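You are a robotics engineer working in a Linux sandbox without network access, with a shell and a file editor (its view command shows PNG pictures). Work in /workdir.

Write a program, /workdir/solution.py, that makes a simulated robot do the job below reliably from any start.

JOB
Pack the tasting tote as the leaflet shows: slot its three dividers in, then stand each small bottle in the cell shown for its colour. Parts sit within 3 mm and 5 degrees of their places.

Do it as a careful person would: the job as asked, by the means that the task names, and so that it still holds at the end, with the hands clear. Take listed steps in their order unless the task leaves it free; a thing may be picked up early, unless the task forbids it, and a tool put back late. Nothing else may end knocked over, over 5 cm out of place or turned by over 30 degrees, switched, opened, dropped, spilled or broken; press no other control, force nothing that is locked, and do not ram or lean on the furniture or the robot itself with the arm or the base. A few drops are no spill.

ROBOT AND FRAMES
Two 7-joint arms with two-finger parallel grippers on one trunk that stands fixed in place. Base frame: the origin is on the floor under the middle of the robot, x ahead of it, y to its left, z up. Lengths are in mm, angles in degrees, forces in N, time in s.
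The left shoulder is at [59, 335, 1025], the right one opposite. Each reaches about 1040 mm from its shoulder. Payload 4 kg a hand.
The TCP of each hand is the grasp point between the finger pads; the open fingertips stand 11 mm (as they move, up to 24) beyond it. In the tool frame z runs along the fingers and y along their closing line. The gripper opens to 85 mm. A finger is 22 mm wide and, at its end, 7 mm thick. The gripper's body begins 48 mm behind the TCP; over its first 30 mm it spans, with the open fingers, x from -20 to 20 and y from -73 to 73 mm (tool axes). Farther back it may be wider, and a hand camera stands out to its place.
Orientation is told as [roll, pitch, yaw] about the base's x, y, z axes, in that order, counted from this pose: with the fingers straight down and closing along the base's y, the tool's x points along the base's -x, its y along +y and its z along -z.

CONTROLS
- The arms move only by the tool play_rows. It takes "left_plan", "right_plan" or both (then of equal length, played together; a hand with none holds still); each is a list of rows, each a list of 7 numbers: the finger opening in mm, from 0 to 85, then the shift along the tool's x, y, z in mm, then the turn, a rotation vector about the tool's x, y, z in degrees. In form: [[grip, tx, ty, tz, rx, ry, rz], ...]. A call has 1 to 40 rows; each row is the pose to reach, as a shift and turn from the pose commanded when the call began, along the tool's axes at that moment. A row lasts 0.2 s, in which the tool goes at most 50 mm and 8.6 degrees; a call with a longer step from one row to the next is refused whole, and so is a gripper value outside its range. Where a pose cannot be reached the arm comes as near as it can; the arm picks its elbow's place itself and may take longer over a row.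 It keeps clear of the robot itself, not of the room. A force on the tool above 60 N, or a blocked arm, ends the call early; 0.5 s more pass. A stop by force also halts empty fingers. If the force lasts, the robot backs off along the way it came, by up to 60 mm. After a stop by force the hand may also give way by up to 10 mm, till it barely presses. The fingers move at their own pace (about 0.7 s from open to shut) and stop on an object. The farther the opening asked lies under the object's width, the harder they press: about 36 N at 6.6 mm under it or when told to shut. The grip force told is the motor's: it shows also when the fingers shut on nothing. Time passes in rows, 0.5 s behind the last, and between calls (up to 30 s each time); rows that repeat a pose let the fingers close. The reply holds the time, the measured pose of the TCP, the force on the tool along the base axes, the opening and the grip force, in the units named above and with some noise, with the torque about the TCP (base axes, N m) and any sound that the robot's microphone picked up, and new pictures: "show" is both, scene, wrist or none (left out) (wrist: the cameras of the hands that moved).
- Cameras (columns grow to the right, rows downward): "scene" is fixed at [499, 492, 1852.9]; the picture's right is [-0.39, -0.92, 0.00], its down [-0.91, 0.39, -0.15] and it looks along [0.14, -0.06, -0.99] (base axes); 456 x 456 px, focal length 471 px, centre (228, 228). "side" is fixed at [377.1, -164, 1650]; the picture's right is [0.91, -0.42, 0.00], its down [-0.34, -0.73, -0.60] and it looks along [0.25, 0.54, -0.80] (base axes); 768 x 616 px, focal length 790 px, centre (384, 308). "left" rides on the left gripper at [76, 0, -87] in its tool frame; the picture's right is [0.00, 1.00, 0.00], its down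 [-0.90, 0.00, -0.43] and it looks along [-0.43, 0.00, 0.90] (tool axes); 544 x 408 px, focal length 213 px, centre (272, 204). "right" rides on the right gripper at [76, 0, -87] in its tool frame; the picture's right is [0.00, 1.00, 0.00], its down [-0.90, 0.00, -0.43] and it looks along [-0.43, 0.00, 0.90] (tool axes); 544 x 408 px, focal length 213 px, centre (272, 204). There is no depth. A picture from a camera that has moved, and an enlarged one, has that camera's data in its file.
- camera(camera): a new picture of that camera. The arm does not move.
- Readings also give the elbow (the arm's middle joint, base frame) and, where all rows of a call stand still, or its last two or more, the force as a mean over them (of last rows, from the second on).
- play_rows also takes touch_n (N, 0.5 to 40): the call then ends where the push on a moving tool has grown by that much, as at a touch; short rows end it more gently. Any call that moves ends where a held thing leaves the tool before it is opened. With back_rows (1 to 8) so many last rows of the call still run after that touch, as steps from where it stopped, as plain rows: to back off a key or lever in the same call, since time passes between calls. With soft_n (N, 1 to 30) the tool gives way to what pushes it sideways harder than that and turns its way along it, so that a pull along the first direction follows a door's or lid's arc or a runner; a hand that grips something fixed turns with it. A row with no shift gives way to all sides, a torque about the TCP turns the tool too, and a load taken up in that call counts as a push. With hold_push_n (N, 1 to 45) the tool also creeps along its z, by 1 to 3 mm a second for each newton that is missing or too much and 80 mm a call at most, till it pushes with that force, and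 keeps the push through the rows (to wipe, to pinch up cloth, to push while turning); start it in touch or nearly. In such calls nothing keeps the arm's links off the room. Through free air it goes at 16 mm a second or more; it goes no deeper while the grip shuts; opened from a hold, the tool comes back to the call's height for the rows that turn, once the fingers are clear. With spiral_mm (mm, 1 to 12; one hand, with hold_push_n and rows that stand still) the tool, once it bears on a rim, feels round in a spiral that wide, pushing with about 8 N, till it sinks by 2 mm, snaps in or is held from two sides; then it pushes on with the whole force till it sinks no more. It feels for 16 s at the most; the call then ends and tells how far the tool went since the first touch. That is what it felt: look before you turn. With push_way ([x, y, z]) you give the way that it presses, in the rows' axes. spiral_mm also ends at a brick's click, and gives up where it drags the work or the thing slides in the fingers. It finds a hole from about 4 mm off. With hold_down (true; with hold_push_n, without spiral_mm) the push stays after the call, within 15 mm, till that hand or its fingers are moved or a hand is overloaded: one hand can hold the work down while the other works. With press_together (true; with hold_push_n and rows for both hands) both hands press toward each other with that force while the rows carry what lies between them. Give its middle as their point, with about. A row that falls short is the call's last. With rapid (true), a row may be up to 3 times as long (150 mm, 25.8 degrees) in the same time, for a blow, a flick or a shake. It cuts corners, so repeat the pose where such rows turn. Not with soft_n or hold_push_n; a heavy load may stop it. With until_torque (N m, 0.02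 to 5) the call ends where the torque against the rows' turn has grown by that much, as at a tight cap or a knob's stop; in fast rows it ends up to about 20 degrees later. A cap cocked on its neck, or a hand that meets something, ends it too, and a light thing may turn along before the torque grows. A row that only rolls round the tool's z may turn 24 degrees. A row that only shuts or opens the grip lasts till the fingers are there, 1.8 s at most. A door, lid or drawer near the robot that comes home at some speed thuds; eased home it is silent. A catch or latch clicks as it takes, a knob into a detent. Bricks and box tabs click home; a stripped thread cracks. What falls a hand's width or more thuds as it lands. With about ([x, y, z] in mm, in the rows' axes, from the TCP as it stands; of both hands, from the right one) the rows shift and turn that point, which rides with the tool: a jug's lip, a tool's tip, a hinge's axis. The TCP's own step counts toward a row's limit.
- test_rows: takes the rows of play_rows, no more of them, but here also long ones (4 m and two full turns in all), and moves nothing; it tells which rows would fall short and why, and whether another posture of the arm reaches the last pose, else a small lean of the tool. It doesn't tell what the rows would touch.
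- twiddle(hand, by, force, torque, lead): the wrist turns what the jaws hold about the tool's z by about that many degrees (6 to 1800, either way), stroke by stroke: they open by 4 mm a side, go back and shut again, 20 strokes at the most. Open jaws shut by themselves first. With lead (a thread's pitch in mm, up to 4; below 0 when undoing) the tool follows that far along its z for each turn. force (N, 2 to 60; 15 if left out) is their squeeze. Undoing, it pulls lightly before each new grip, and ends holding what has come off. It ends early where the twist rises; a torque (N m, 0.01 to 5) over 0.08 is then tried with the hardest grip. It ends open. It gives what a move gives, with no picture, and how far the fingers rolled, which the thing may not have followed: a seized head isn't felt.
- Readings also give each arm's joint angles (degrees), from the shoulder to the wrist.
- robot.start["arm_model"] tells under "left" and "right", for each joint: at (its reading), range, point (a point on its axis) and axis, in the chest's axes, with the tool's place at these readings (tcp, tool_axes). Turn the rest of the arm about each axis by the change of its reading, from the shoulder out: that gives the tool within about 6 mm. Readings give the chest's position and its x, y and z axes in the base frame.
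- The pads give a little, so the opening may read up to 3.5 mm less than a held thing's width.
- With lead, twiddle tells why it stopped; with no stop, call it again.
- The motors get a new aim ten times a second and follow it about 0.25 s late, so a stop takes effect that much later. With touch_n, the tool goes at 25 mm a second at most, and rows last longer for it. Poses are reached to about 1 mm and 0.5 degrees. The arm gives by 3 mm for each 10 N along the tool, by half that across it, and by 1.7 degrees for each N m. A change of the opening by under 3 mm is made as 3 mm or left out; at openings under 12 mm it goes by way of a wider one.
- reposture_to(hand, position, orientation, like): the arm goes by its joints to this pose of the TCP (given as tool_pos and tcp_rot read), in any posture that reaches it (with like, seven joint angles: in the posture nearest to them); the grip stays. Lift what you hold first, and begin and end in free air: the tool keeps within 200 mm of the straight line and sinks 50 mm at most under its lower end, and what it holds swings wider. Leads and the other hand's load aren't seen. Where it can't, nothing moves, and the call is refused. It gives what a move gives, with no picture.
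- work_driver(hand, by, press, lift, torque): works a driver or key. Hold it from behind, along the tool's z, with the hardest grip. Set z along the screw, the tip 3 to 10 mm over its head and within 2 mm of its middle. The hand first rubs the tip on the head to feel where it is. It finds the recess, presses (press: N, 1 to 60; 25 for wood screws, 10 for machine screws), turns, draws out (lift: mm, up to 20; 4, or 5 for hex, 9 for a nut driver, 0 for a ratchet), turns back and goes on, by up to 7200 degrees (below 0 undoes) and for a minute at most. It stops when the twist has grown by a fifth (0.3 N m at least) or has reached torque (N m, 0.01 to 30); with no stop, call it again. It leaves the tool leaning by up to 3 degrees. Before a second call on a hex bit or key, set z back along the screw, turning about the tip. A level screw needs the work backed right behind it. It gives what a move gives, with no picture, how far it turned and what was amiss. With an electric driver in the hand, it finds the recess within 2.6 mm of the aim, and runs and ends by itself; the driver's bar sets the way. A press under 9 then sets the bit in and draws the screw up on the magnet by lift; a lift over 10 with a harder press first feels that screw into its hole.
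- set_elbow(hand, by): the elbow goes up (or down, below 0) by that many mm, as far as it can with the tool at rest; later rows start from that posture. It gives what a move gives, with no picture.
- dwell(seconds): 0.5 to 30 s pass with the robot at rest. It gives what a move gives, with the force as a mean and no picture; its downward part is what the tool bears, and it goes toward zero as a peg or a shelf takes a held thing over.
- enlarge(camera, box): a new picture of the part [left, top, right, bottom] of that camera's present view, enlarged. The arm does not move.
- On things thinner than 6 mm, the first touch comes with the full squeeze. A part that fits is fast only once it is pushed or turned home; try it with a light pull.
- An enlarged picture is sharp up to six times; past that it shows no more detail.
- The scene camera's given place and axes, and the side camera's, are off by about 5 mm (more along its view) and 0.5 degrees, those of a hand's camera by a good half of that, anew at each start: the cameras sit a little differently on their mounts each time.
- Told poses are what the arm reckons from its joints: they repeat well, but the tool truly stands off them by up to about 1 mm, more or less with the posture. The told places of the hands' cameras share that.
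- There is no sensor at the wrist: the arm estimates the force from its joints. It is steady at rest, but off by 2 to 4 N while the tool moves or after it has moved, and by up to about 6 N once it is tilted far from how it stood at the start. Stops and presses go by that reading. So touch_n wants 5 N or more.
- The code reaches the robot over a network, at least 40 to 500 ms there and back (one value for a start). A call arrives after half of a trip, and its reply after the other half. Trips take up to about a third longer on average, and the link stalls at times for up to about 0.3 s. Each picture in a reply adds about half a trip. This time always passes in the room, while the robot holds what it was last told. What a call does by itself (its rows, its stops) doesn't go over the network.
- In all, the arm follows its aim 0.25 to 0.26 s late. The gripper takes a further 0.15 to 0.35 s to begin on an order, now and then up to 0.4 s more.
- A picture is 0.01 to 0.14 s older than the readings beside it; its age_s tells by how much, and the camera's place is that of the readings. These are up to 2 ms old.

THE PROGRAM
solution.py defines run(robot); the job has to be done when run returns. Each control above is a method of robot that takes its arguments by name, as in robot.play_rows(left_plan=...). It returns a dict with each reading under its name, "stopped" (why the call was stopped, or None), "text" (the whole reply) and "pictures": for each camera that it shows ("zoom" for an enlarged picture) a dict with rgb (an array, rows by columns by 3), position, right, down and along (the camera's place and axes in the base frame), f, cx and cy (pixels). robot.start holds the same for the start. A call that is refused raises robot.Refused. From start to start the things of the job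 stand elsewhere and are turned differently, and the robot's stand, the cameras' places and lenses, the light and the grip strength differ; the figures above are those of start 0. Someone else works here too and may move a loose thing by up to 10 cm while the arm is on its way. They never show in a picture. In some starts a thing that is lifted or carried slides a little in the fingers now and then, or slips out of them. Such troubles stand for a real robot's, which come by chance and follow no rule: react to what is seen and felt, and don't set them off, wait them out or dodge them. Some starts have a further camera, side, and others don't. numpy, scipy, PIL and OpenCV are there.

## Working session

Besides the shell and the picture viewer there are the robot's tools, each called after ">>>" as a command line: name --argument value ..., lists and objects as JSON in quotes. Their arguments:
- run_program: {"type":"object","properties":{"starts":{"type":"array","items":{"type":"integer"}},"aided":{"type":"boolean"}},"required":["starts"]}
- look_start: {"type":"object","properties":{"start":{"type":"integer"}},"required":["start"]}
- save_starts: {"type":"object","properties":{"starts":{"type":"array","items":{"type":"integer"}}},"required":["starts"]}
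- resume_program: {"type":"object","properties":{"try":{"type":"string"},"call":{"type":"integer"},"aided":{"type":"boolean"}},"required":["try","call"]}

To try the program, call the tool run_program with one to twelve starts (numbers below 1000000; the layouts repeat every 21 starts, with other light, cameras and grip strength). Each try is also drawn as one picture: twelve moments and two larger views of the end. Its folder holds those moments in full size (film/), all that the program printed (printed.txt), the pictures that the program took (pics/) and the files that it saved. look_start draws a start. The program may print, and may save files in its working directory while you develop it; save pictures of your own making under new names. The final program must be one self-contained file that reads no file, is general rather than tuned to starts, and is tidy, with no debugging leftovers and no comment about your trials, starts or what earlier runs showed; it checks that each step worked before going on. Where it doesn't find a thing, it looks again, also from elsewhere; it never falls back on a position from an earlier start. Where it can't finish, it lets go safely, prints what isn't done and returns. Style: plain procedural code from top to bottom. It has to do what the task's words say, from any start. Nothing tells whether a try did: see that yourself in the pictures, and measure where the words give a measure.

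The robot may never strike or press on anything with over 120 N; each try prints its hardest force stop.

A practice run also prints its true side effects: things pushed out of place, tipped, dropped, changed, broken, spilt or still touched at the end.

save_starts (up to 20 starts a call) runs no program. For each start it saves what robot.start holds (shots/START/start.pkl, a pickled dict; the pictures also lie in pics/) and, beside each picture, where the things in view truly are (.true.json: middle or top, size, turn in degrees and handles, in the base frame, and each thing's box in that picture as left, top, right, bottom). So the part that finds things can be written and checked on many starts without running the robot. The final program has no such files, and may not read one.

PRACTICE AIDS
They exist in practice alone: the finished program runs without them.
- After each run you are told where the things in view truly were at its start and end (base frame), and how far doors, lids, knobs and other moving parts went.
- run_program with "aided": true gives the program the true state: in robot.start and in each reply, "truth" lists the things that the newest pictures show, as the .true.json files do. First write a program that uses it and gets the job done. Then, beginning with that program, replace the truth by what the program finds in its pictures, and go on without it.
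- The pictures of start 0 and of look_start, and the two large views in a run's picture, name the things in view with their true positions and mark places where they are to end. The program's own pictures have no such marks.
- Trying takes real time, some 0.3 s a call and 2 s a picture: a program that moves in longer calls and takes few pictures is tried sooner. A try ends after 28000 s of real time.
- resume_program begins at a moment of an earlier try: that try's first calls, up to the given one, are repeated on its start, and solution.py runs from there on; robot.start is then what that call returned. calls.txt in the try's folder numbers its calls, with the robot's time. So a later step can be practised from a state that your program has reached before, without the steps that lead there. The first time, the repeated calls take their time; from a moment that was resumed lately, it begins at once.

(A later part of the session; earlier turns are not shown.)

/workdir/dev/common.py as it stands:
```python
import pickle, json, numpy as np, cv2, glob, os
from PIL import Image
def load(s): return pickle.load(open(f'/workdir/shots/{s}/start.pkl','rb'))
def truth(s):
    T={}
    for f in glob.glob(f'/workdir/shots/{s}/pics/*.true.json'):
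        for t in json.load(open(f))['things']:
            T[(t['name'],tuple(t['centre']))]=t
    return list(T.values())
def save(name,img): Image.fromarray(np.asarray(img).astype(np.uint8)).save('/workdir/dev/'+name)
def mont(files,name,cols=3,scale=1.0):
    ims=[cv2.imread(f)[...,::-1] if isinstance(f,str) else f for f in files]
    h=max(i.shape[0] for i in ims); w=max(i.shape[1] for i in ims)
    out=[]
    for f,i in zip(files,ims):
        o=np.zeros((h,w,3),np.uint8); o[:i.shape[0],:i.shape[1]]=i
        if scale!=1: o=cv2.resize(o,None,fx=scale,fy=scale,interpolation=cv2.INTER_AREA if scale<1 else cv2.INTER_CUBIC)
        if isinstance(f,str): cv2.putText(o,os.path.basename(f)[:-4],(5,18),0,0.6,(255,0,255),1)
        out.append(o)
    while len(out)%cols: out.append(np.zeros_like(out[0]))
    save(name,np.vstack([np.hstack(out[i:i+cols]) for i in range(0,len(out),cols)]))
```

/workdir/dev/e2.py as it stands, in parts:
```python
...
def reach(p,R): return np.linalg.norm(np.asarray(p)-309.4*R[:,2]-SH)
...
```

View /workdir/dev/m.png

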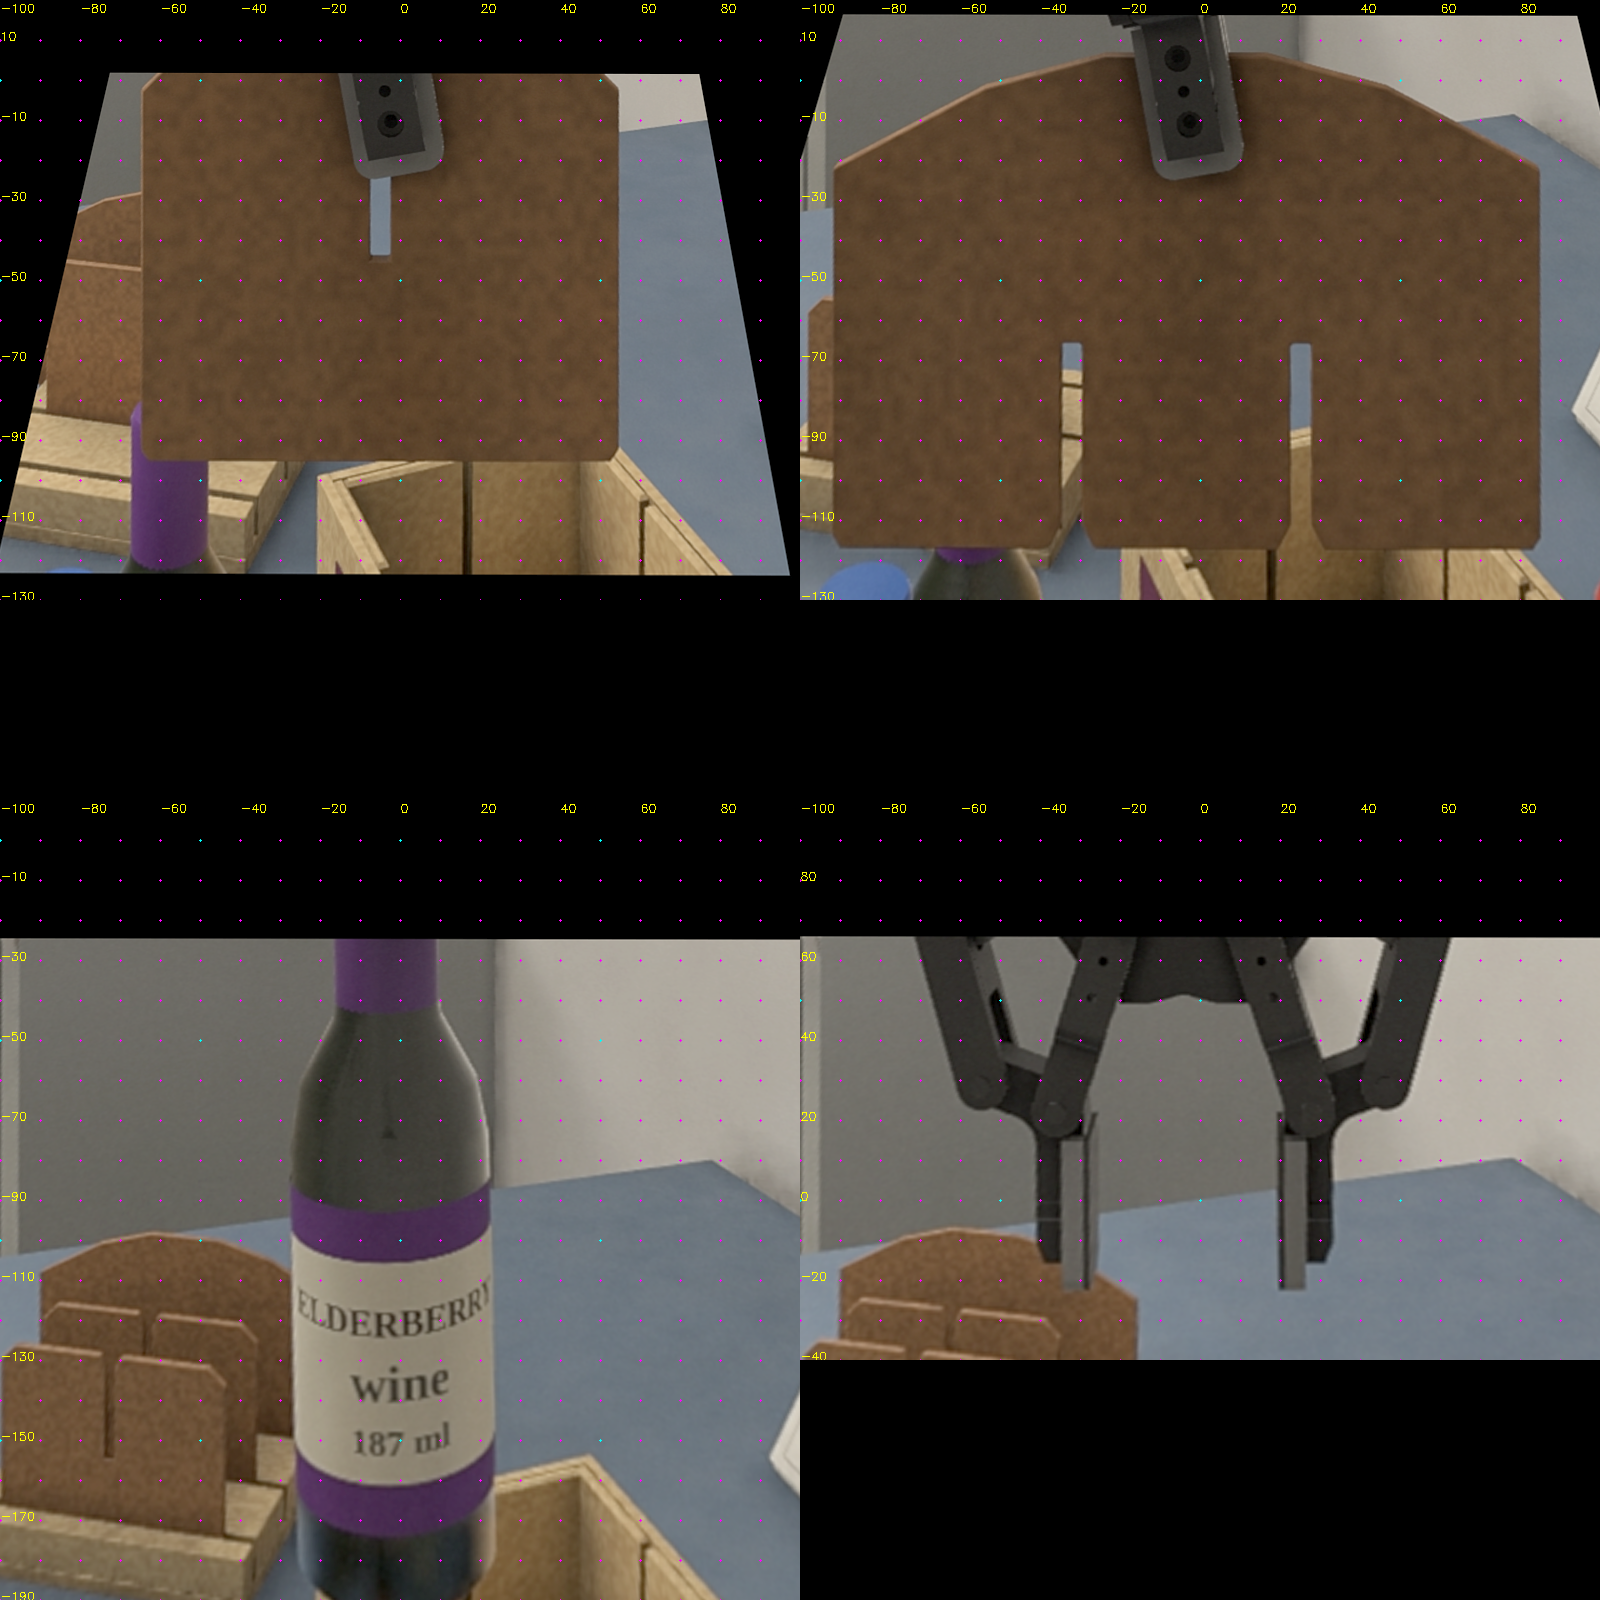

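```bash
cd /workdir/dev; python3 -c "
from common import *
for s in list(range(0,40,2))+[3,13,27,39]:
    d=load(s); print(s,d['left_tool_pos'],d['left_joint angles'],d['right_tool_pos'],d['right_joint angles'], d['right_elbow'])
"; python3 - <<'E'
from common import *
ims=[]
for s in [3,4,8,10,12,13,5,9,16]:
    ims.append(load(s)['pictures']['right']['rgb'])
mont(ims,'m.png',3,0.8)
E
```

```text
0 [384.9, 533.5, 1037.2] [-10.0, 11.7, 27.3, 96.0, -5.4, 73.7, -141.5] [375.9, 14.3, 1103.2] [48.1, 21.3, 1.3, 69.4, -0.5, 89.3, 133.1] [165.9, -219.9, 1417.0]
2 [461.4, 478.4, 1066.4] [20.8, 22.8, 61.5, 85.0, -20.1, 84.0, -139.1] [373.6, 49.6, 1076.5] [53.9, 25.0, 6.0, 68.6, -2.5, 86.5, 131.7] [170.0, -189.1, 1406.0]
4 [448.4, 432.1, 1065.9] [11.4, 13.6, 34.0, 89.1, -7.7, 79.6, -156.8] [511.3, -479.4, 1065.1] [10.3, 26.8, 47.7, 75.4, -19.5, 86.0, -144.5] [252.1, -302.0, 1398.0]
6 [414.5, 553.9, 1117.2] [-2.7, 16.2, 41.9, 77.7, -10.7, 90.0, -136.6] [374.4, 38.5, 1016.2] [49.6, 25.3, 0.4, 79.3, -0.2, 75.4, 130.8] [181.3, -195.8, 1405.1]
8 [489.9, 492.3, 1090.0] [7.5, 23.2, 44.8, 74.7, -16.0, 88.3, -144.7] [501.7, -505.3, 1104.2] [7.1, 26.7, 50.1, 68.8, -20.1, 93.1, -141.4] [253.0, -313.9, 1398.9]
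10 [366.3, 535.4, 1028.9] [-10.1, 9.9, 28.5, 99.8, -5.0, 71.5, -140.1] [519.8, -449.1, 1025.7] [15.2, 28.4, 48.5, 81.1, -21.2, 80.0, -146.3] [259.1, -283.9, 1393.0]
12 [491.3, 429.5, 1026.2] [22.1, 24.6, 53.0, 87.7, -19.9, 77.7, -147.5] [507.8, -487.3, 1072.5] [7.1, 25.8, 43.9, 74.1, -17.6, 86.9, -145.2] [246.7, -313.9, 1401.9]
14 [488.6, 572.6, 1023.5] [-5.8, 29.0, 39.8, 77.8, -18.4, 79.6, -134.8] [375.6, 1.2, 1082.3] [47.0, 20.0, 1.4, 75.2, -0.6, 84.8, 134.2] [162.0, -227.9, 1420.0]
16 [413.6, 471.4, 1082.8] [27.8, 14.5, 64.5, 90.6, -13.1, 83.2, -142.6] [375.9, 12.2, 1013.7] [46.9, 22.9, -0.3, 83.5, 0.1, 73.6, 132.8] [176.0, -214.0, 1412.1]
18 [482.6, 422.4, 1011.6] [25.6, 24.8, 56.3, 91.6, -21.2, 75.0, -146.2] [376.5, -11.8, 1047.0] [43.2, 19.6, -2.5, 82.4, 0.8, 78.0, 134.3] [166.1, -236.9, 1420.9]
20 [435.8, 450.8, 1046.3] [33.0, 21.6, 71.9, 93.8, -20.8, 79.8, -138.5] [453.1, -77.0, 1109.9] [23.2, 22.2, -15.3, 67.8, 5.7, 90.6, 142.8] [207.0, -273.1, 1415.0]
22 [434.3, 480.7, 1117.7] [1.3, 12.8, 30.8, 80.2, -6.5, 88.8, -151.0] [370.8, 67.0, 988.1] [51.5, 29.0, -0.5, 78.6, 0.3, 72.3, 128.0] [190.9, -173.0, 1393.0]
24 [466.3, 436.7, 1044.7] [25.9, 21.7, 58.6, 89.5, -18.7, 79.4, -145.6] [374.3, 37.8, 1060.2] [49.0, 24.1, -0.6, 73.0, 0.2, 82.8, 130.5] [177.0, -204.2, 1408.8]
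26 [476.3, 446.8, 1080.1] [29.8, 28.3, 74.8, 82.0, -27.2, 90.1, -136.9] [376.1, -6.3, 1023.2] [44.9, 20.8, -0.8, 84.9, 0.2, 74.2, 134.3] [169.9, -227.9, 1417.8]
28 [530.8, 533.4, 1020.1] [-4.6, 31.0, 33.1, 73.2, -16.5, 80.6, -143.6] [376.3, 15.3, 1084.4] [47.6, 21.4, 0.5, 72.7, -0.2, 85.7, 132.8] [168.0, -220.0, 1416.0]
30 [487.4, 572.8, 1025.0] [-9.9, 27.7, 32.6, 77.3, -14.8, 79.2, -137.7] [369.5, 68.8, 987.9] [51.7, 29.2, -0.5, 78.3, 0.2, 72.5, 127.8] [191.0, -171.9, 1392.0]
32 [503.2, 559.6, 1045.6] [-2.9, 29.9, 42.8, 73.0, -19.8, 84.5, -136.5] [376.1, 7.7, 1031.4] [46.5, 21.8, -0.3, 81.9, 0.1, 76.1, 133.2] [172.0, -220.0, 1415.1]
34 [448.1, 508.2, 1060.5] [9.2, 19.8, 48.6, 85.6, -14.9, 81.4, -140.1] [520.1, -449.5, 1014.5] [19.2, 31.1, 56.4, 82.9, -25.9, 79.7, -142.1] [272.0, -265.0, 1382.0]
36 [487.9, 572.7, 1017.9] [-11.2, 27.7, 30.1, 78.2, -13.8, 77.7, -138.6] [510.9, -479.8, 1078.3] [15.5, 29.6, 59.7, 73.5, -25.3, 90.5, -139.7] [266.9, -281.0, 1388.1]
38 [488.8, 513.0, 1073.0] [3.3, 24.3, 42.6, 75.9, -16.4, 86.0, -142.1] [375.2, 28.5, 1096.8] [48.2, 22.8, -0.6, 68.4, 0.2, 88.8, 131.3] [173.1, -212.0, 1413.0]
3 [237.3, 771.2, 1036.9] [-41.7, 26.6, 42.5, 79.4, -17.9, 80.7, -95.9] [512.0, -476.3, 987.6] [12.2, 30.4, 48.8, 86.0, -23.4, 74.2, -141.0] [274.2, -290.9, 1385.2]
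13 [493.7, 523.9, 1025.8] [1.0, 26.5, 40.0, 81.1, -17.0, 78.5, -140.6] [520.4, -449.0, 1086.9] [18.6, 29.0, 58.4, 72.1, -24.4, 91.5, -144.4] [260.0, -271.0, 1390.1]
27 [420.6, 463.8, 1117.5] [8.5, 10.1, 36.1, 83.8, -6.0, 87.9, -152.6] [376.4, -14.0, 1098.6] [45.3, 18.5, 0.7, 74.4, -0.1, 87.2, 135.3] [157.9, -238.9, 1423.9]
39 [522.2, 444.4, 1031.0] [10.4, 26.3, 38.9, 80.0, -16.5, 79.3, -151.4] [375.8, -18.0, 1030.2] [42.2, 19.6, -3.2, 85.5, 1.1, 74.9, 134.5] [167.9, -239.0, 1421.0]
```

View /workdir/dev/m.png

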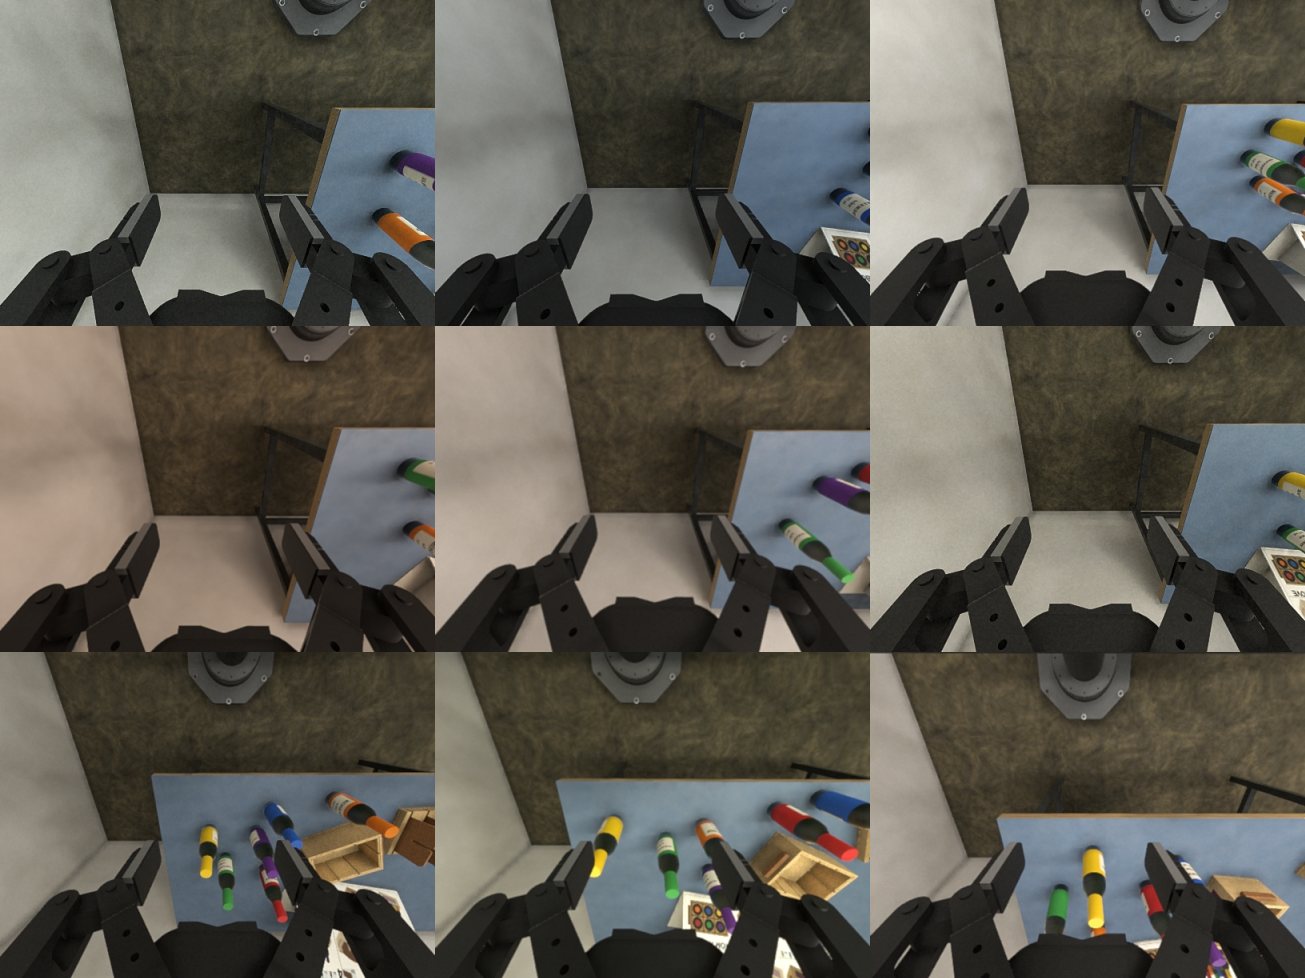

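```bash
cd /workdir/dev; cat > p1_base.py <<'E'
"""Pack the tasting tote: three dividers into their grooves, then six bottles into their cells.

The left hand does the work. The right hand stands aside, and its camera shows how each part
hangs in the left fingers. Lengths are in mm and angles in degrees. A pose is a 4 x 4 matrix.
"""
from types import SimpleNamespace

import cv2
import numpy as np
from scipy.ndimage import gaussian_filter1d, uniform_filter1d
from scipy.spatial.transform import Rotation

# The parts, each in its own frame: origin in the middle of its underside, z up.
# The tote's long side runs along x, and its label faces -y.
TOTE_X, TOTE_Y, TOTE_Z, TOTE_WALL, TOTE_FLOOR = 93.5, 65.0, 88.0, 10.0, 8.0
PITCH = 57.0
STAND_X, STAND_Y, STAND_Z, STAND_FLOOR, STAND_PITCH = 75.0, 59.5, 28.0, 8.0, 45.0
OUTLINE = {
    "short": [(-59.5, 0), (59.5, 0), (59.5, 95), (54.5, 100), (-54.5, 100), (-59.5, 95)],
    "long": [(-88, 0), (88, 0), (88, 95), (51, 115), (20, 122), (-20, 122), (-51, 115), (-88, 95)],
}
HEIGHT = {"short": 100.0, "long": 122.0, "bottle": 185.0}
BODY_R, CAP_R = 24.6, 12.8
COLOURS = ("red", "orange", "yellow", "green", "blue", "purple")

# The robot.
SHOULDER = np.array([59.0, 335.0, 1025.0])
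UPPER_ARM, FOREARM, WRIST = 421.0, 314.5, 309.4
MAX_STRETCH = 729.0
OPENING = {"short": 22.0, "long": 22.0, "bottle": 50.0}
RELEASE = {"short": 16.0, "long": 16.0, "bottle": 38.0}


class Trouble(Exception):
    """A step failed in a way that the program cannot put right."""


# ---------------------------------------------------------------- geometry

def frame(x=0.0, y=0.0, z=0.0, yaw=0.0):
    c, s = np.cos(np.radians(yaw)), np.sin(np.radians(yaw))
    return np.array([[c, -s, 0, x], [s, c, 0, y], [0, 0, 1, z], [0, 0, 0, 1.0]])


def nudge(d):
    """The pose of a shift d[:3] and a turn by the rotation vector d[3:]."""
    pose = frame(*d[:3])
    pose[:3, :3] = Rotation.from_rotvec(np.radians(d[3:6])).as_matrix()
    return pose


def offset(a, b):
    """Shift and rotation vector that lead from pose a to pose b, in the axes of a."""
    d = np.linalg.inv(a) @ b
    return np.r_[d[:3, 3], Rotation.from_matrix(d[:3, :3]).as_rotvec(degrees=True)]


def apply(pose, points):
    return np.asarray(points, float) @ pose[:3, :3].T + pose[:3, 3]


def raised(pose, dz):
    return frame(z=dz) @ pose


def heading(pose):
    """The compass direction of a pose's x axis, taken from its y axis, which stays level."""
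    return np.degrees(np.arctan2(-pose[0, 1], pose[1, 1]))


def bearing(origin, point):
    return np.degrees(np.arctan2(point[1] - origin[1], point[0] - origin[0]))


def wrap(angle, period=360.0):
    return (angle + period / 2) % period - period / 2


def hand_pose(point, azimuth, lean):
    """The fingers point down and lean towards the azimuth; the camera is on that side."""
    return frame(*point, azimuth) @ nudge([0, 0, 0, 0, -lean, 0]) @ np.diag([1.0, -1, -1, 1])


# ---------------------------------------------------------------- solids

def box(pose, centre, half):
    return np.linalg.inv(pose @ frame(*centre)), np.array(half, float), False


def drum(pose, radius, low, high):
    return (np.linalg.inv(pose @ frame(z=(low + high) / 2)),
            np.array([radius, radius, (high - low) / 2]), True)


def solids(kind, pose):
    if kind == "bottle":
        return [drum(pose, BODY_R, 0, 120), drum(pose, 19, 120, 133), drum(pose, CAP_R, 133, 185)]
    if kind == "short":
        return [box(pose, (0, 0, 50), (59.5, 2, 50))]
    if kind == "long":
        return [box(pose, (0, 0, z / 2), (x, 2, z / 2)) for x, z in ((88, 99), (72, 110), (50, 122))]
    if kind == "stand":
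        return [box(pose, (0, 0, STAND_Z / 2), (STAND_X, STAND_Y, STAND_Z / 2))]
    t, z = TOTE_WALL / 2, TOTE_Z / 2
    return ([box(pose, (0, s * (TOTE_Y - t), z), (TOTE_X, t, z)) for s in (-1, 1)]
            + [box(pose, (s * (TOTE_X - t), 0, z), (t, TOTE_Y, z)) for s in (-1, 1)]
            + [box(pose, (s * (TOTE_X + 6), 0, 66), (6, 42, 8)) for s in (-1, 1)])


def hand_balls(opening):
    """The gripper, its camera and the wrist as balls (x, y, z, radius) in the tool frame."""
    y = opening / 2
    knuckle = np.sqrt(57.5 ** 2 - (y - 5.7) ** 2) - 77.5
    balls = []
    for s in (-1, 1):
        for x in (-7.5, 0, 7.5):
            balls += [(x, s * (y + 3.5), knuckle + z, 3.7) for z in range(41, 6, -6)]
            balls += [(x, s * (y + 10), knuckle + z, 3.7) for z in range(34, 3, -6)]
        for t in np.linspace(0, 1, 6):
            balls += [(x, s * ((y + 7.5) * (1 - t) + 13.2 * t), knuckle * (1 - t) - 77.5 * t, 7)
                      for x in (-13, 0, 13)]
            balls += [(x, s * ((y + 27.5) * (1 - t) + 62 * t), (knuckle - 6.5) * (1 - t) - 72 * t, 8)
                      for x in (-7, 7)]
        balls += [(0, s * (y + 17), knuckle - 3, 10), (0, s * 45, -82, 18), (0, s * 15, -68, 20),
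                  (62, s * 22, -160, 28), (-48, s * 10, -88, 22)]
    balls += [(0, 0, -100, 40), (-48, 0, -112, 26), (84, 0, -102, 22), (55, 0, -112, 14)]
    balls += [(0, 0, z, 47) for z in range(-140, -321, -30)]
    return np.array(balls)


def part_balls(kind):
    """A part as balls in its own frame."""
    if kind == "bottle":
        ring = [(20 * np.cos(a), 20 * np.sin(a), 4, 4.6) for a in np.arange(12) * np.pi / 6]
        return np.array(ring + [(0, 0, z, BODY_R) for z in range(25, 116, 15)]
                        + [(0, 0, z, CAP_R) for z in (145, 160, 172)])
    half = OUTLINE[kind][1][0] - 2
    return np.array([(x, 0, z, 2.0) for x in np.linspace(-half, half, 11) for z in range(2, 100, 19)])


def placed(pose, balls):
    return np.c_[apply(pose, balls[:, :3]), balls[:, 3]]


def clearance(balls, obstacles):
    """The least gap between the balls and the solids."""
    least = 99.0
    for inverse, half, is_round in obstacles:
        q = np.abs(apply(inverse, balls[:, :3]))
        if is_round:
            q = np.c_[np.hypot(q[:, 0], q[:, 1]), q[:, 2]] - half[1:]
        else:
            q -= half
        gap = np.linalg.norm(np.maximum(q, 0), axis=1) + np.minimum(q.max(1), 0) - balls[:, 3]
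        least = min(least, gap.min())
    return least


def hidden(eye, points, obstacles, balls=None):
    """Which of the points a solid or a ball hides from the eye."""
    out = np.zeros(len(points), bool)
    length = np.linalg.norm(points - eye, axis=1)
    end = 1 - 1.0 / length
    for inverse, half, is_round in obstacles:
        a = apply(inverse, eye)
        d = apply(inverse, points) - a + 1e-9
        t0, t1 = (-half - a) / d, (half - a) / d
        enter = np.maximum(np.minimum(t0, t1).max(1), 0)
        leave = np.minimum(np.maximum(t0, t1).min(1), end)
        hit = enter < leave
        if is_round:
            t = np.clip(-(d[:, :2] @ a[:2]) / (d[:, :2] ** 2).sum(1), enter, leave)
            hit &= np.linalg.norm(a[:2] + t[:, None] * d[:, :2], axis=1) < half[0]
        out |= hit
    if balls is not None:
        c = balls[:, :3] - eye
        along = (points - eye) / length[:, None] @ c.T
        miss = (c ** 2).sum(1) - along ** 2
        out |= ((miss < balls[:, 3] ** 2) & (along > 0) & (along < length[:, None])).any(1)
    return out


E
cat > p2_move.py <<'E'
# ---------------------------------------------------------------- moving

def note(w, reply):
    """Keep the newest readings."""
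    for hand in ("left", "right"):
        if hand + "_tool_pos" in reply:
            pose = frame(*reply[hand + "_tool_pos"])
            turn = Rotation.from_euler("xyz", reply[hand + "_tcp_rot"], degrees=True)
            pose[:3, :3] = turn.as_matrix() @ np.diag([-1.0, 1, -1])
            w.pose[hand] = pose
            w.width[hand] = reply[hand + "_grip_width"]


def move(w, path, grip, hand="left", speed=40.0, **options):
    """Go through the poses on straight lines. Returns why the arm stopped short, or None."""
    steps, last = [], w.aim[hand]
    for goal in path:
        d = offset(last, goal)
        n = int(np.ceil(max(np.linalg.norm(d[:3]) / speed, np.linalg.norm(d[3:]) / 8, 0.5)))
        steps += [last @ nudge(d * (k + 1) / n) for k in range(n)]
        last = goal
    while steps:
        rows = []
        while steps and len(rows) < 39 and (not rows or np.linalg.norm(rows[-1][4:]) < 150):
            last = steps.pop(0)
            rows.append([float(grip), *offset(w.aim[hand], last).tolist()])
        reply = w.robot.play_rows(**{hand + "_plan": rows + rows[-1:]}, **options)
        note(w, reply)
        lag = offset(last, w.pose[hand])
        short = np.linalg.norm(lag[:3]) > 6 or np.linalg.norm(lag[3:]) > 2.5
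        if reply["stopped"] or short:
            w.aim[hand] = w.pose[hand]
            return reply["stopped"] or "the pose is out of reach"
        w.aim[hand] = last @ nudge(lag * 0.4)
    return None


def set_grip(w, grip):
    """Open or shut the left fingers where they are. Returns the opening."""
    note(w, w.robot.play_rows(left_plan=[[float(grip), 0, 0, 0, 0, 0, 0]] * 3))
    return w.width["left"]


def swing(start, goal):
    """Poses from start to goal that never turn the wrist through the back."""
    turn = heading(goal) - heading(start)
    if abs(turn) < 100:
        return [goal]
    middle = frame(yaw=turn / 2) @ start
    middle[:3, 3] = (start[:3, 3] + goal[:3, 3]) / 2
    return [middle, goal]


def unwind(w, hand, point, azimuth, lean):
    """From the start posture, rise and turn the last joint back to the middle of its range."""
    joint = w.robot.start["arm_model"][hand]
    start = w.pose[hand]
    side = SHOULDER * (1, 1 if hand == "left" else -1, 1)
    wound = bearing(side, start[:3, 3]) + joint["at"][6] * np.sign(joint["axis"][6][2])
    wound += wrap(heading(start) - wound)
    top = np.array([start[0, 3], start[1, 3], max(start[2, 3], w.table + 340)])
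    path = [raised(start, top[2] - start[2, 3])]
    for t in np.arange(1, 7) / 6:
        path.append(hand_pose(top + t * (point - top), wound + t * (azimuth - wound),
                              lean * max(0, 2 * t - 1)))
    stopped = move(w, path, 85, hand)
    if stopped:
        raise Trouble(f"the {hand} hand did not get to its place: {stopped}")


# ---------------------------------------------------------------- planning

def wrist_offset(pose):
    return pose[:3, 3] - WRIST * pose[:3, 2] - SHOULDER


def within_reach(pose):
    """The pose, drawn level towards the shoulder as far as the arm's length demands."""
    d = wrist_offset(pose)
    level = np.hypot(d[0], d[1])
    excess = max(0.0, level - np.sqrt(MAX_STRETCH ** 2 - d[2] ** 2))
    return frame(*(-d[:2] * excess / level)) @ pose


def strain(pose):
    """A cost for postures near the arm's limits, with the elbow up."""
    d = wrist_offset(pose)
    length = min(np.linalg.norm(d), UPPER_ARM + FOREARM - 1)
    inner = np.arccos(np.clip((FOREARM ** 2 + length ** 2 - UPPER_ARM ** 2) / (2 * FOREARM * length), -1, 1))
    slope = np.arcsin(np.clip(d[2] / length, -1, 1)) - inner
    forearm = np.r_[d[:2] / np.hypot(d[0], d[1]) * np.cos(slope), np.sin(slope)]
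    bend = np.degrees(np.arccos(np.clip(forearm @ pose[:3, 2], -1, 1)))
    twist = abs(wrap(heading(pose) - bearing((0, 0), d)))
    return (max(0, length - 700) * 0.4 + max(0, 330 - length) * 0.3 + max(0, 25 - bend)
            + max(0, bend - 105) * 3 + max(0, twist - 100) + twist * 0.03)


def surroundings(w, without=None):
    """The solids of all that stands on the table."""
    things = [("tote", w.tote), ("stand", w.stand)]
    things += [(p.kind, where(w, p)) for p in w.parts if p is not without and p.state != "held"]
    return [s for kind, pose in things if pose is not None for s in solids(kind, pose)]


def where(w, part):
    if part.state == "packed":
        return w.tote @ part.seat
    return w.pose["left"] @ part.in_hand if part.state == "held" else part.pose


def column(pose, straight, top):
    """Poses from one straight upwards, then on to the height top, within reach. None if it isn't."""
    heights = np.r_[0, min(20, straight), np.linspace(straight, max(straight, top - pose[2, 3]), 5)]
    poses = [within_reach(raised(pose, h)) for h in heights]
    return poses if np.allclose(poses[2][:2, 3], pose[:2, 3]) else None


def column_cost(w, poses, kind, grasp, opening, obstacles):
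    """How poor a column is for the open hand, and for the hand with the part above its first poses."""
    if poses is None:
        return np.inf
    hand, part = hand_balls(opening), placed(np.linalg.inv(grasp), part_balls(kind))
    gap = clearance(np.vstack([placed(p, hand) for p in poses]), obstacles)
    if gap < 1.5:
        return np.inf
    drawn = np.linalg.norm(poses[-1][:2, 3] - poses[0][:2, 3])
    if drawn > 1 and clearance(np.vstack([placed(p, part) for p in poses[2:]]), obstacles) < 4:
        return np.inf
    return (max(0, 12 - gap) ** 2 * 0.5 + drawn * 0.3
            + max(strain(poses[0]), strain(poses[-1])) + 0.5 * strain(poses[2]))


def grasps(kind):
    """The tool's possible poses in a part's frame, each with a cost."""
    if kind == "bottle":
        return [(hand_pose((-2, 0, 185 - depth), 0, lean), 0.25 * abs(lean - 20) + 10 - depth)
                for lean in range(10, 61, 5) for depth in (10, 4)]
    top = np.array(OUTLINE[kind][2:])[::-1]
    return [(hand_pose((x, 0, np.interp(x, *top.T) - 7), 0, lean), 0.25 * lean + 0.3 * abs(x))
            for lean in range(0, 51, 5) for x in (0, -15, 15, -30, 30)]


def turned_ways(kind, pose):
    """The poses that leave a part looking the same."""
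    if kind == "bottle":
        radial = bearing(SHOULDER, pose[:3, 3]) - heading(pose)
        return [pose @ frame(yaw=radial + a) for a in range(-90, 91, 15)]
    ways = [pose, pose @ frame(yaw=180)]
    return [p for p in ways if abs(wrap(heading(p) - bearing(SHOULDER, p[:3, 3]))) < 115]


def entry_height(part):
    """How far above its seat a part hangs just clear of what it goes into."""
    return {"short": TOTE_Z - TOTE_FLOOR, "long": HEIGHT["short"], "bottle": HEIGHT["long"]}[part.kind] + 8


def best_column(w, part, pose, grasp, opening, straight, obstacles):
    """The cheapest column over a place, as (cost, poses)."""
    top = w.table + 208 + grasp[2, 3]
    columns = [column(way @ grasp, straight, top) for way in turned_ways(part.kind, pose)]
    costs = [column_cost(w, c, part.kind, grasp, opening, obstacles) for c in columns]
    return min(costs), columns[int(np.argmin(costs))]


def plan_part(w, part):
    """Choose one grasp that serves both for taking the part and for setting it in."""
    obstacles = surroundings(w, without=part)
    best = SimpleNamespace(cost=np.inf)
    for grasp, cost in sorted(grasps(part.kind), key=lambda g: g[1]):
        if cost >= best.cost:
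            break
        put_cost, put = best_column(w, part, w.tote @ part.seat, grasp, RELEASE[part.kind],
                                    entry_height(part), obstacles)
        if cost + put_cost < best.cost:
            take_cost, take = best_column(w, part, part.pose, grasp, OPENING[part.kind], 35, obstacles)
            if cost + put_cost + take_cost < best.cost:
                best = SimpleNamespace(cost=cost + put_cost + take_cost, grasp=grasp, take=take, put=put)
    return best


E
cat > truthworld.py <<'E'
NAMES={'raspberry':'red','rosehip':'orange','dandelion':'yellow','gooseberry':'green','blueberry':'blue','elderberry':'purple'}
PLAN=[['purple','green','red'],['yellow','blue','orange']]
def tpose(t,h): return frame(t['centre'][0],t['centre'][1],t['centre'][2]-h/2,t['yaw'])
def world_from_truth(w,T):
    w.table=740.
    w.tote=tpose([t for t in T if 'tote' in t['name']][0],88)@frame(y=.5)
    ds=sorted([t for t in T if t['name']=='short divider'],key=lambda t:t['centre'][1])+[t for t in T if t['name']=='long divider']
    w.parts=[]
    far=1 if (w.tote[:2,0]@(w.tote[:2,3]-SHOULDER[:2]))>0 else -1
    for t,seat in zip(ds,[frame(far*28.5,0,8,90),frame(-far*28.5,0,8,90),frame(0,0,8,0)]):
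        k=t['name'].split()[0]
        w.parts.append(SimpleNamespace(kind=k,name=t['name'],pose=tpose(t,HEIGHT[k])@frame(y=-1.3),seat=seat,state='waiting'))
    w.stand=w.parts[1].pose@frame(z=-8)
    for r,row in enumerate(PLAN):
        ps=[]
        for c,col in enumerate(row):
            t=[t for t in T if NAMES.get(t['name'].split()[1])==col][0]
            ps.append(SimpleNamespace(kind='bottle',name=t['name'],colour=col,pose=frame(*t['centre'][:2],740),seat=frame((c-1)*57,28.5-57*r,8),state='waiting'))
        w.parts+=sorted(ps,key=lambda p:-np.linalg.norm((w.tote@p.seat)[:2,3]-SHOULDER[:2]))
E
cat > tplan.py <<'E'
from common import *
import time
exec(open('p1_base.py').read()+open('p2_move.py').read()+open('truthworld.py').read())
for s in range(21):
    w=SimpleNamespace(); world_from_truth(w,truth(s)); out=[]; t0=time.time()
    for p in w.parts:
        b=plan_part(w,p)
        if b.cost<np.inf:
            lean=np.degrees(np.arccos(-b.grasp[2,2]))
            out.append(f"{b.cost:3.0f}/{lean:2.0f}/{np.linalg.norm(wrist_offset(b.put[2])):.0f}/{np.linalg.norm(b.put[-1][:2,3]-b.put[0][:2,3]):.0f}")
        else: out.append('NONE')
        p.state='packed'
    print(s,' '.join(f'{o:14s}' for o in out),round(time.time()-t0,1))
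E
python3 tplan.py
```

```text
0 151/15/636/0   NONE            73/35/725/29   16/50/669/0    17/50/664/0    18/55/654/0    16/45/630/0    18/45/625/0    17/45/624/0   7.8
1 224/30/729/37  NONE           219/20/671/0    26/60/699/0    18/55/660/0    16/50/623/0    37/60/717/10   18/55/679/0    17/50/643/0   6.2
2 169/15/647/0   NONE           116/50/555/0    16/50/631/0    17/55/651/0    15/50/626/0    73/60/718/10   21/35/670/0    18/45/672/0   8.2
3 209/20/645/0   NONE           140/50/639/0    17/50/653/0    18/55/618/0    14/45/670/0    35/50/698/0    33/50/675/0    43/60/702/0   7.3
4 247/10/625/0   NONE           132/15/682/0    15/50/635/0    18/60/677/0    16/50/626/0    13/30/668/0    28/55/572/0    14/35/651/0   8.2
5 190/10/655/0   NONE           111/50/595/0    16/55/673/0    37/60/642/0    32/60/620/0    34/50/664/0    26/45/650/0    15/50/675/0   9.0
6 191/10/643/0   NONE            90/50/645/0    15/50/653/0    17/50/637/0    16/50/626/0    23/60/588/0    19/35/667/0    36/60/626/0   8.6
7 104/20/599/0   NONE           113/50/431/0    17/55/670/0    16/50/634/0     9/25/655/0    17/55/645/0    15/15/667/0    35/60/428/0   8.4
8  88/20/709/20  NONE           165/15/631/0    18/55/666/0    17/50/626/0    11/25/665/0    17/55/659/0    16/55/672/0    17/55/623/0   7.8
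9 185/15/661/0   NONE           136/50/577/0    15/50/645/0    15/50/671/0    16/50/642/0    36/45/696/0    23/40/674/0    21/60/674/0   7.6
10 109/20/646/0   NONE           147/50/438/0    16/45/639/0    11/30/663/0     9/20/631/0    16/50/648/0    14/45/667/0    17/55/614/0   7.7
11 168/15/606/0   NONE            65/50/700/0    16/50/642/0    15/50/637/0    16/50/637/0    12/35/667/0    40/60/569/0    18/45/598/0   7.4
12 178/15/643/0   NONE            95/50/727/23   16/50/626/0    42/60/669/0    16/50/619/0    59/35/711/15   59/35/706/10   64/40/693/0   6.3
13 NONE           NONE           172/25/596/0    18/60/672/0    25/60/621/0    13/35/665/0    18/60/674/0    17/50/642/0    19/55/583/0   6.7
14 126/ 0/678/0   NONE           217/10/615/0    23/55/625/0    14/35/661/0     9/20/656/0    16/50/630/0    11/30/662/0    17/50/591/0   7.6
15 116/20/707/18  NONE           157/50/473/0    20/60/676/0    16/50/647/0    13/40/671/0    17/55/669/0    17/50/631/0    18/50/584/0   7.2
16 127/40/727/30  NONE           155/50/481/0    25/60/695/0    26/60/645/0    15/45/626/0    68/60/684/0    20/50/652/0    17/45/667/0   6.6
17 184/15/647/0   NONE            92/50/651/0    18/55/624/0    15/50/672/0    13/40/667/0    75/55/671/0    48/35/696/0    32/60/694/0   7.6
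18 214/10/546/0   NONE           107/10/617/0    16/50/621/0    14/45/611/0    50/60/455/0    25/60/567/0     9/20/619/0    17/50/549/0   9.5
19 241/10/635/0   NONE           138/10/696/6    15/50/653/0    15/50/647/0    12/35/663/0    44/35/679/0    80/40/662/0    49/35/673/0   7.8
20 125/20/620/0   NONE           101/50/505/0    19/60/633/0    15/50/674/0    16/50/641/0    15/50/620/0    28/25/672/0    69/60/464/0   7.4
```

```bash
cd /workdir/dev; python3 - <<'E'
s=open('p1_base.py').read()
s=s.replace('OPENING = {"short": 22.0, "long": 22.0,','OPENING = {"short": 14.0, "long": 18.0,')
s=s.replace('''(knuckle - 6.5) * (1 - t) - 72 * t, 8)
                      for x in (-7, 7)]''','''(knuckle - 6.5) * (1 - t) - 72 * t, 7)
                      for x in (-7, 7)]''')
s=s.replace("(0, s * (y + 17), knuckle - 3, 10)","(0, s * (y + 17), knuckle - 3, 8)")
open('p1_base.py','w').write(s)
s=open('p2_move.py').read()
s=s.replace("max(0, length - 700) * 0.4","max(0, length - 700) * 0.15")
s=s.replace("0.25 * abs(lean - 20) + 10 - depth","0.5 * abs(lean - 25) + 10 - depth")
s=s.replace('''    return [(hand_pose((x, 0, np.interp(x, *top.T) - 7), 0, lean), 0.25 * lean + 0.3 * abs(x))
            for lean in range(0, 51, 5) for x in (0, -15, 15, -30, 30)]''','''    return [(hand_pose((x, 0, np.interp(x, *top.T) - depth), 0, lean),
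             0.4 * abs(lean - 5) + 0.3 * abs(x) + 2 * (6 - depth))
            for lean in range(0, 51, 5) for x in (0, -15, 15, -30, 30) for depth in (6, 0)]''')
s=s.replace('''    hand, part = hand_balls(opening), placed(np.linalg.inv(grasp), part_balls(kind))
''','''    hand, part = hand_balls(opening), placed(np.linalg.inv(grasp), part_balls(kind))
''')
s=s.replace("max(0, 12 - gap) ** 2 * 0.5","max(0, 10 - gap) ** 2 * 0.5")
open('p2_move.py','w').write(s)
s=open('truthworld.py').read()
s=s.replace("@frame(y=-1.3),seat","@frame(y=-1.3),seat")
open('truthworld.py','w').write(s)
s=open('tplan.py').read()
s=s.replace("""out.append(f"{b.cost:3.0f}/{lean:2.0f}/""","""out.append(f"{b.cost:3.0f}/{lean:2.0f}/{b.grasp[0,3]:.0f}/{HEIGHT[p.kind]-b.grasp[2,3]:.0f}/""")
s=s.replace("14s","19s")
open('tplan.py','w').write(s)
E
python3 tplan.py
```

```text
0 144/25/0/6/582/0    201/15/0/0/635/0     58/35/-15/6/725/29  21/50/-2/10/669/0   22/50/-2/10/664/0   23/50/-2/10/664/0   17/35/-2/10/694/0   15/35/-2/10/690/0   15/35/-2/10/689/0  6.2
1 184/45/0/6/714/13   203/10/0/0/713/28   213/20/0/6/671/0     29/60/-2/10/699/0   23/50/-2/10/670/0   19/40/-2/10/692/0   34/60/-2/10/717/10  23/55/-2/10/679/0   21/50/-2/10/643/0  5.9
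2 164/20/0/6/628/0    198/45/-30/0/480/0  113/50/-15/6/555/0   20/45/-2/10/642/0   23/55/-2/10/651/0   16/35/-2/10/643/0   54/60/-2/10/718/10  20/40/-2/10/658/0   14/30/-2/10/690/0  7.7
3 203/25/0/6/623/0    247/15/0/0/644/0    135/25/0/6/684/0     22/50/-2/10/653/0   23/50/-2/10/628/0   14/30/-2/10/688/0   30/45/-2/10/707/6   29/50/-2/10/673/0   37/60/-2/10/702/0  6.9
4 245/10/0/6/626/0    290/10/0/0/622/0    126/15/0/6/682/0     20/45/-2/10/646/0   24/55/-2/10/619/0   18/40/-2/10/695/0    9/25/-2/10/674/0   25/50/-2/10/579/0   11/25/-2/10/663/0  7.0
5 186/20/0/6/610/0    231/ 5/0/0/653/0    109/50/-15/6/595/0   21/40/-2/10/689/0   36/60/-2/10/642/0   32/60/-2/10/620/0   31/45/-2/10/672/0   23/50/-2/10/637/0   16/35/-2/10/691/0  8.1
6 186/25/0/6/568/0    237/15/0/0/603/0     88/50/-15/6/645/0   20/50/-2/10/653/0   22/50/-2/10/637/0   19/40/-2/10/695/0   27/60/-2/10/655/0   12/25/-2/10/677/0   34/60/-2/10/626/0  7.7
7  89/35/0/6/565/0    123/45/-30/0/489/0  110/50/-15/6/431/0   22/50/-2/10/675/0   19/40/-2/10/645/0    8/25/-2/10/655/0   22/50/-2/10/650/0   14/25/-2/4/639/0    35/55/-2/10/501/0  7.7
8  67/35/0/6/704/9    107/ 5/0/0/666/0    162/20/0/6/604/0     24/55/-2/10/666/0   21/50/-2/10/626/0    8/25/-2/10/665/0   22/50/-2/10/668/0   16/35/-2/10/694/0   22/50/-2/10/628/0  7.3
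9 178/25/0/6/622/0    220/10/0/0/649/0    133/50/-15/6/578/0   20/50/-2/10/645/0   16/35/-2/10/688/0   21/50/-2/10/642/0   29/40/-2/10/705/6   21/40/-2/10/674/0   19/40/-2/10/695/0  7.2
10 100/25/0/6/637/0    138/40/-30/0/558/0  144/50/-15/6/439/0   19/40/-2/10/698/0   10/25/-2/10/670/0    8/25/-2/10/655/0   20/50/-2/10/648/0   13/30/-2/10/685/0   23/50/-2/10/619/0  6.8
11 164/25/0/6/553/0    220/10/0/0/633/0     53/50/0/6/695/0     21/50/-2/10/642/0   20/45/-2/10/648/0   21/45/-2/10/647/0   10/25/-2/10/680/0   36/60/-2/10/569/0   19/40/-2/10/656/0  7.3
12 174/20/0/6/616/0    224/15/0/0/641/0     76/50/0/6/727/23    19/40/-2/10/695/0   41/60/-2/10/669/0   21/50/-2/10/678/0   41/35/-2/4/711/15   42/40/-2/4/694/0    47/35/-2/4/705/8   6.1
13 NONE                 97/20/0/0/687/0    162/25/0/6/596/0     24/55/-2/10/681/0   27/55/-2/10/630/0    9/25/-2/10/678/0   24/55/-2/10/683/0   21/45/-2/10/653/0   24/55/-2/10/646/0  6.4
14 120/ 5/0/6/676/0    150/ 5/0/0/630/0    217/ 5/0/6/641/0     26/55/-2/10/625/0   10/25/-2/10/673/0    8/25/-2/10/655/0   21/50/-2/10/630/0    8/25/-2/10/668/0   18/40/-2/10/648/0  7.4
15  99/25/0/6/701/10   126/40/-30/0/629/0  155/50/-15/6/473/0   26/60/-2/10/676/0   21/50/-2/10/647/0   12/30/-2/10/683/0   23/55/-2/10/669/0   20/45/-2/10/641/0   21/45/-2/10/594/0  7.2
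16  79/40/0/6/727/30   108/20/0/0/687/0    153/50/-15/6/481/0   28/60/-2/10/695/0   29/60/-2/10/645/0   18/35/-2/10/691/0   66/60/-2/10/684/0   21/50/-2/10/652/0   13/30/-2/10/685/0  6.2
17 178/30/0/6/575/0    228/15/0/0/628/0     89/50/-15/6/651/0   23/50/-2/10/633/0   16/35/-2/10/689/0   11/25/-2/10/685/0   58/55/-2/10/669/0   33/35/-2/4/696/0    27/55/-2/10/699/0  6.9
18 212/20/0/6/496/0    255/ 5/0/0/558/0    106/ 5/0/6/610/0     20/45/-2/10/626/0   14/30/-2/10/628/0   48/45/-2/10/601/0   28/60/-2/10/567/0    7/25/-2/10/618/0   19/40/-2/10/560/0  8.7
19 239/ 5/0/6/662/0    281/ 5/0/0/660/0    131/15/0/6/696/5     16/35/-2/10/670/0   16/35/-2/10/664/0   10/25/-2/10/675/0   31/35/-2/4/679/0    58/45/-2/4/705/4    36/25/-2/4/697/3   6.9
20 112/35/0/6/574/0    150/45/-30/0/487/0   99/50/-15/6/505/0   25/55/-2/10/642/0   16/35/-2/10/691/0   20/45/-2/10/646/0   17/35/-2/10/695/0   18/25/-2/4/672/0    69/60/-2/10/464/0  7.1
```

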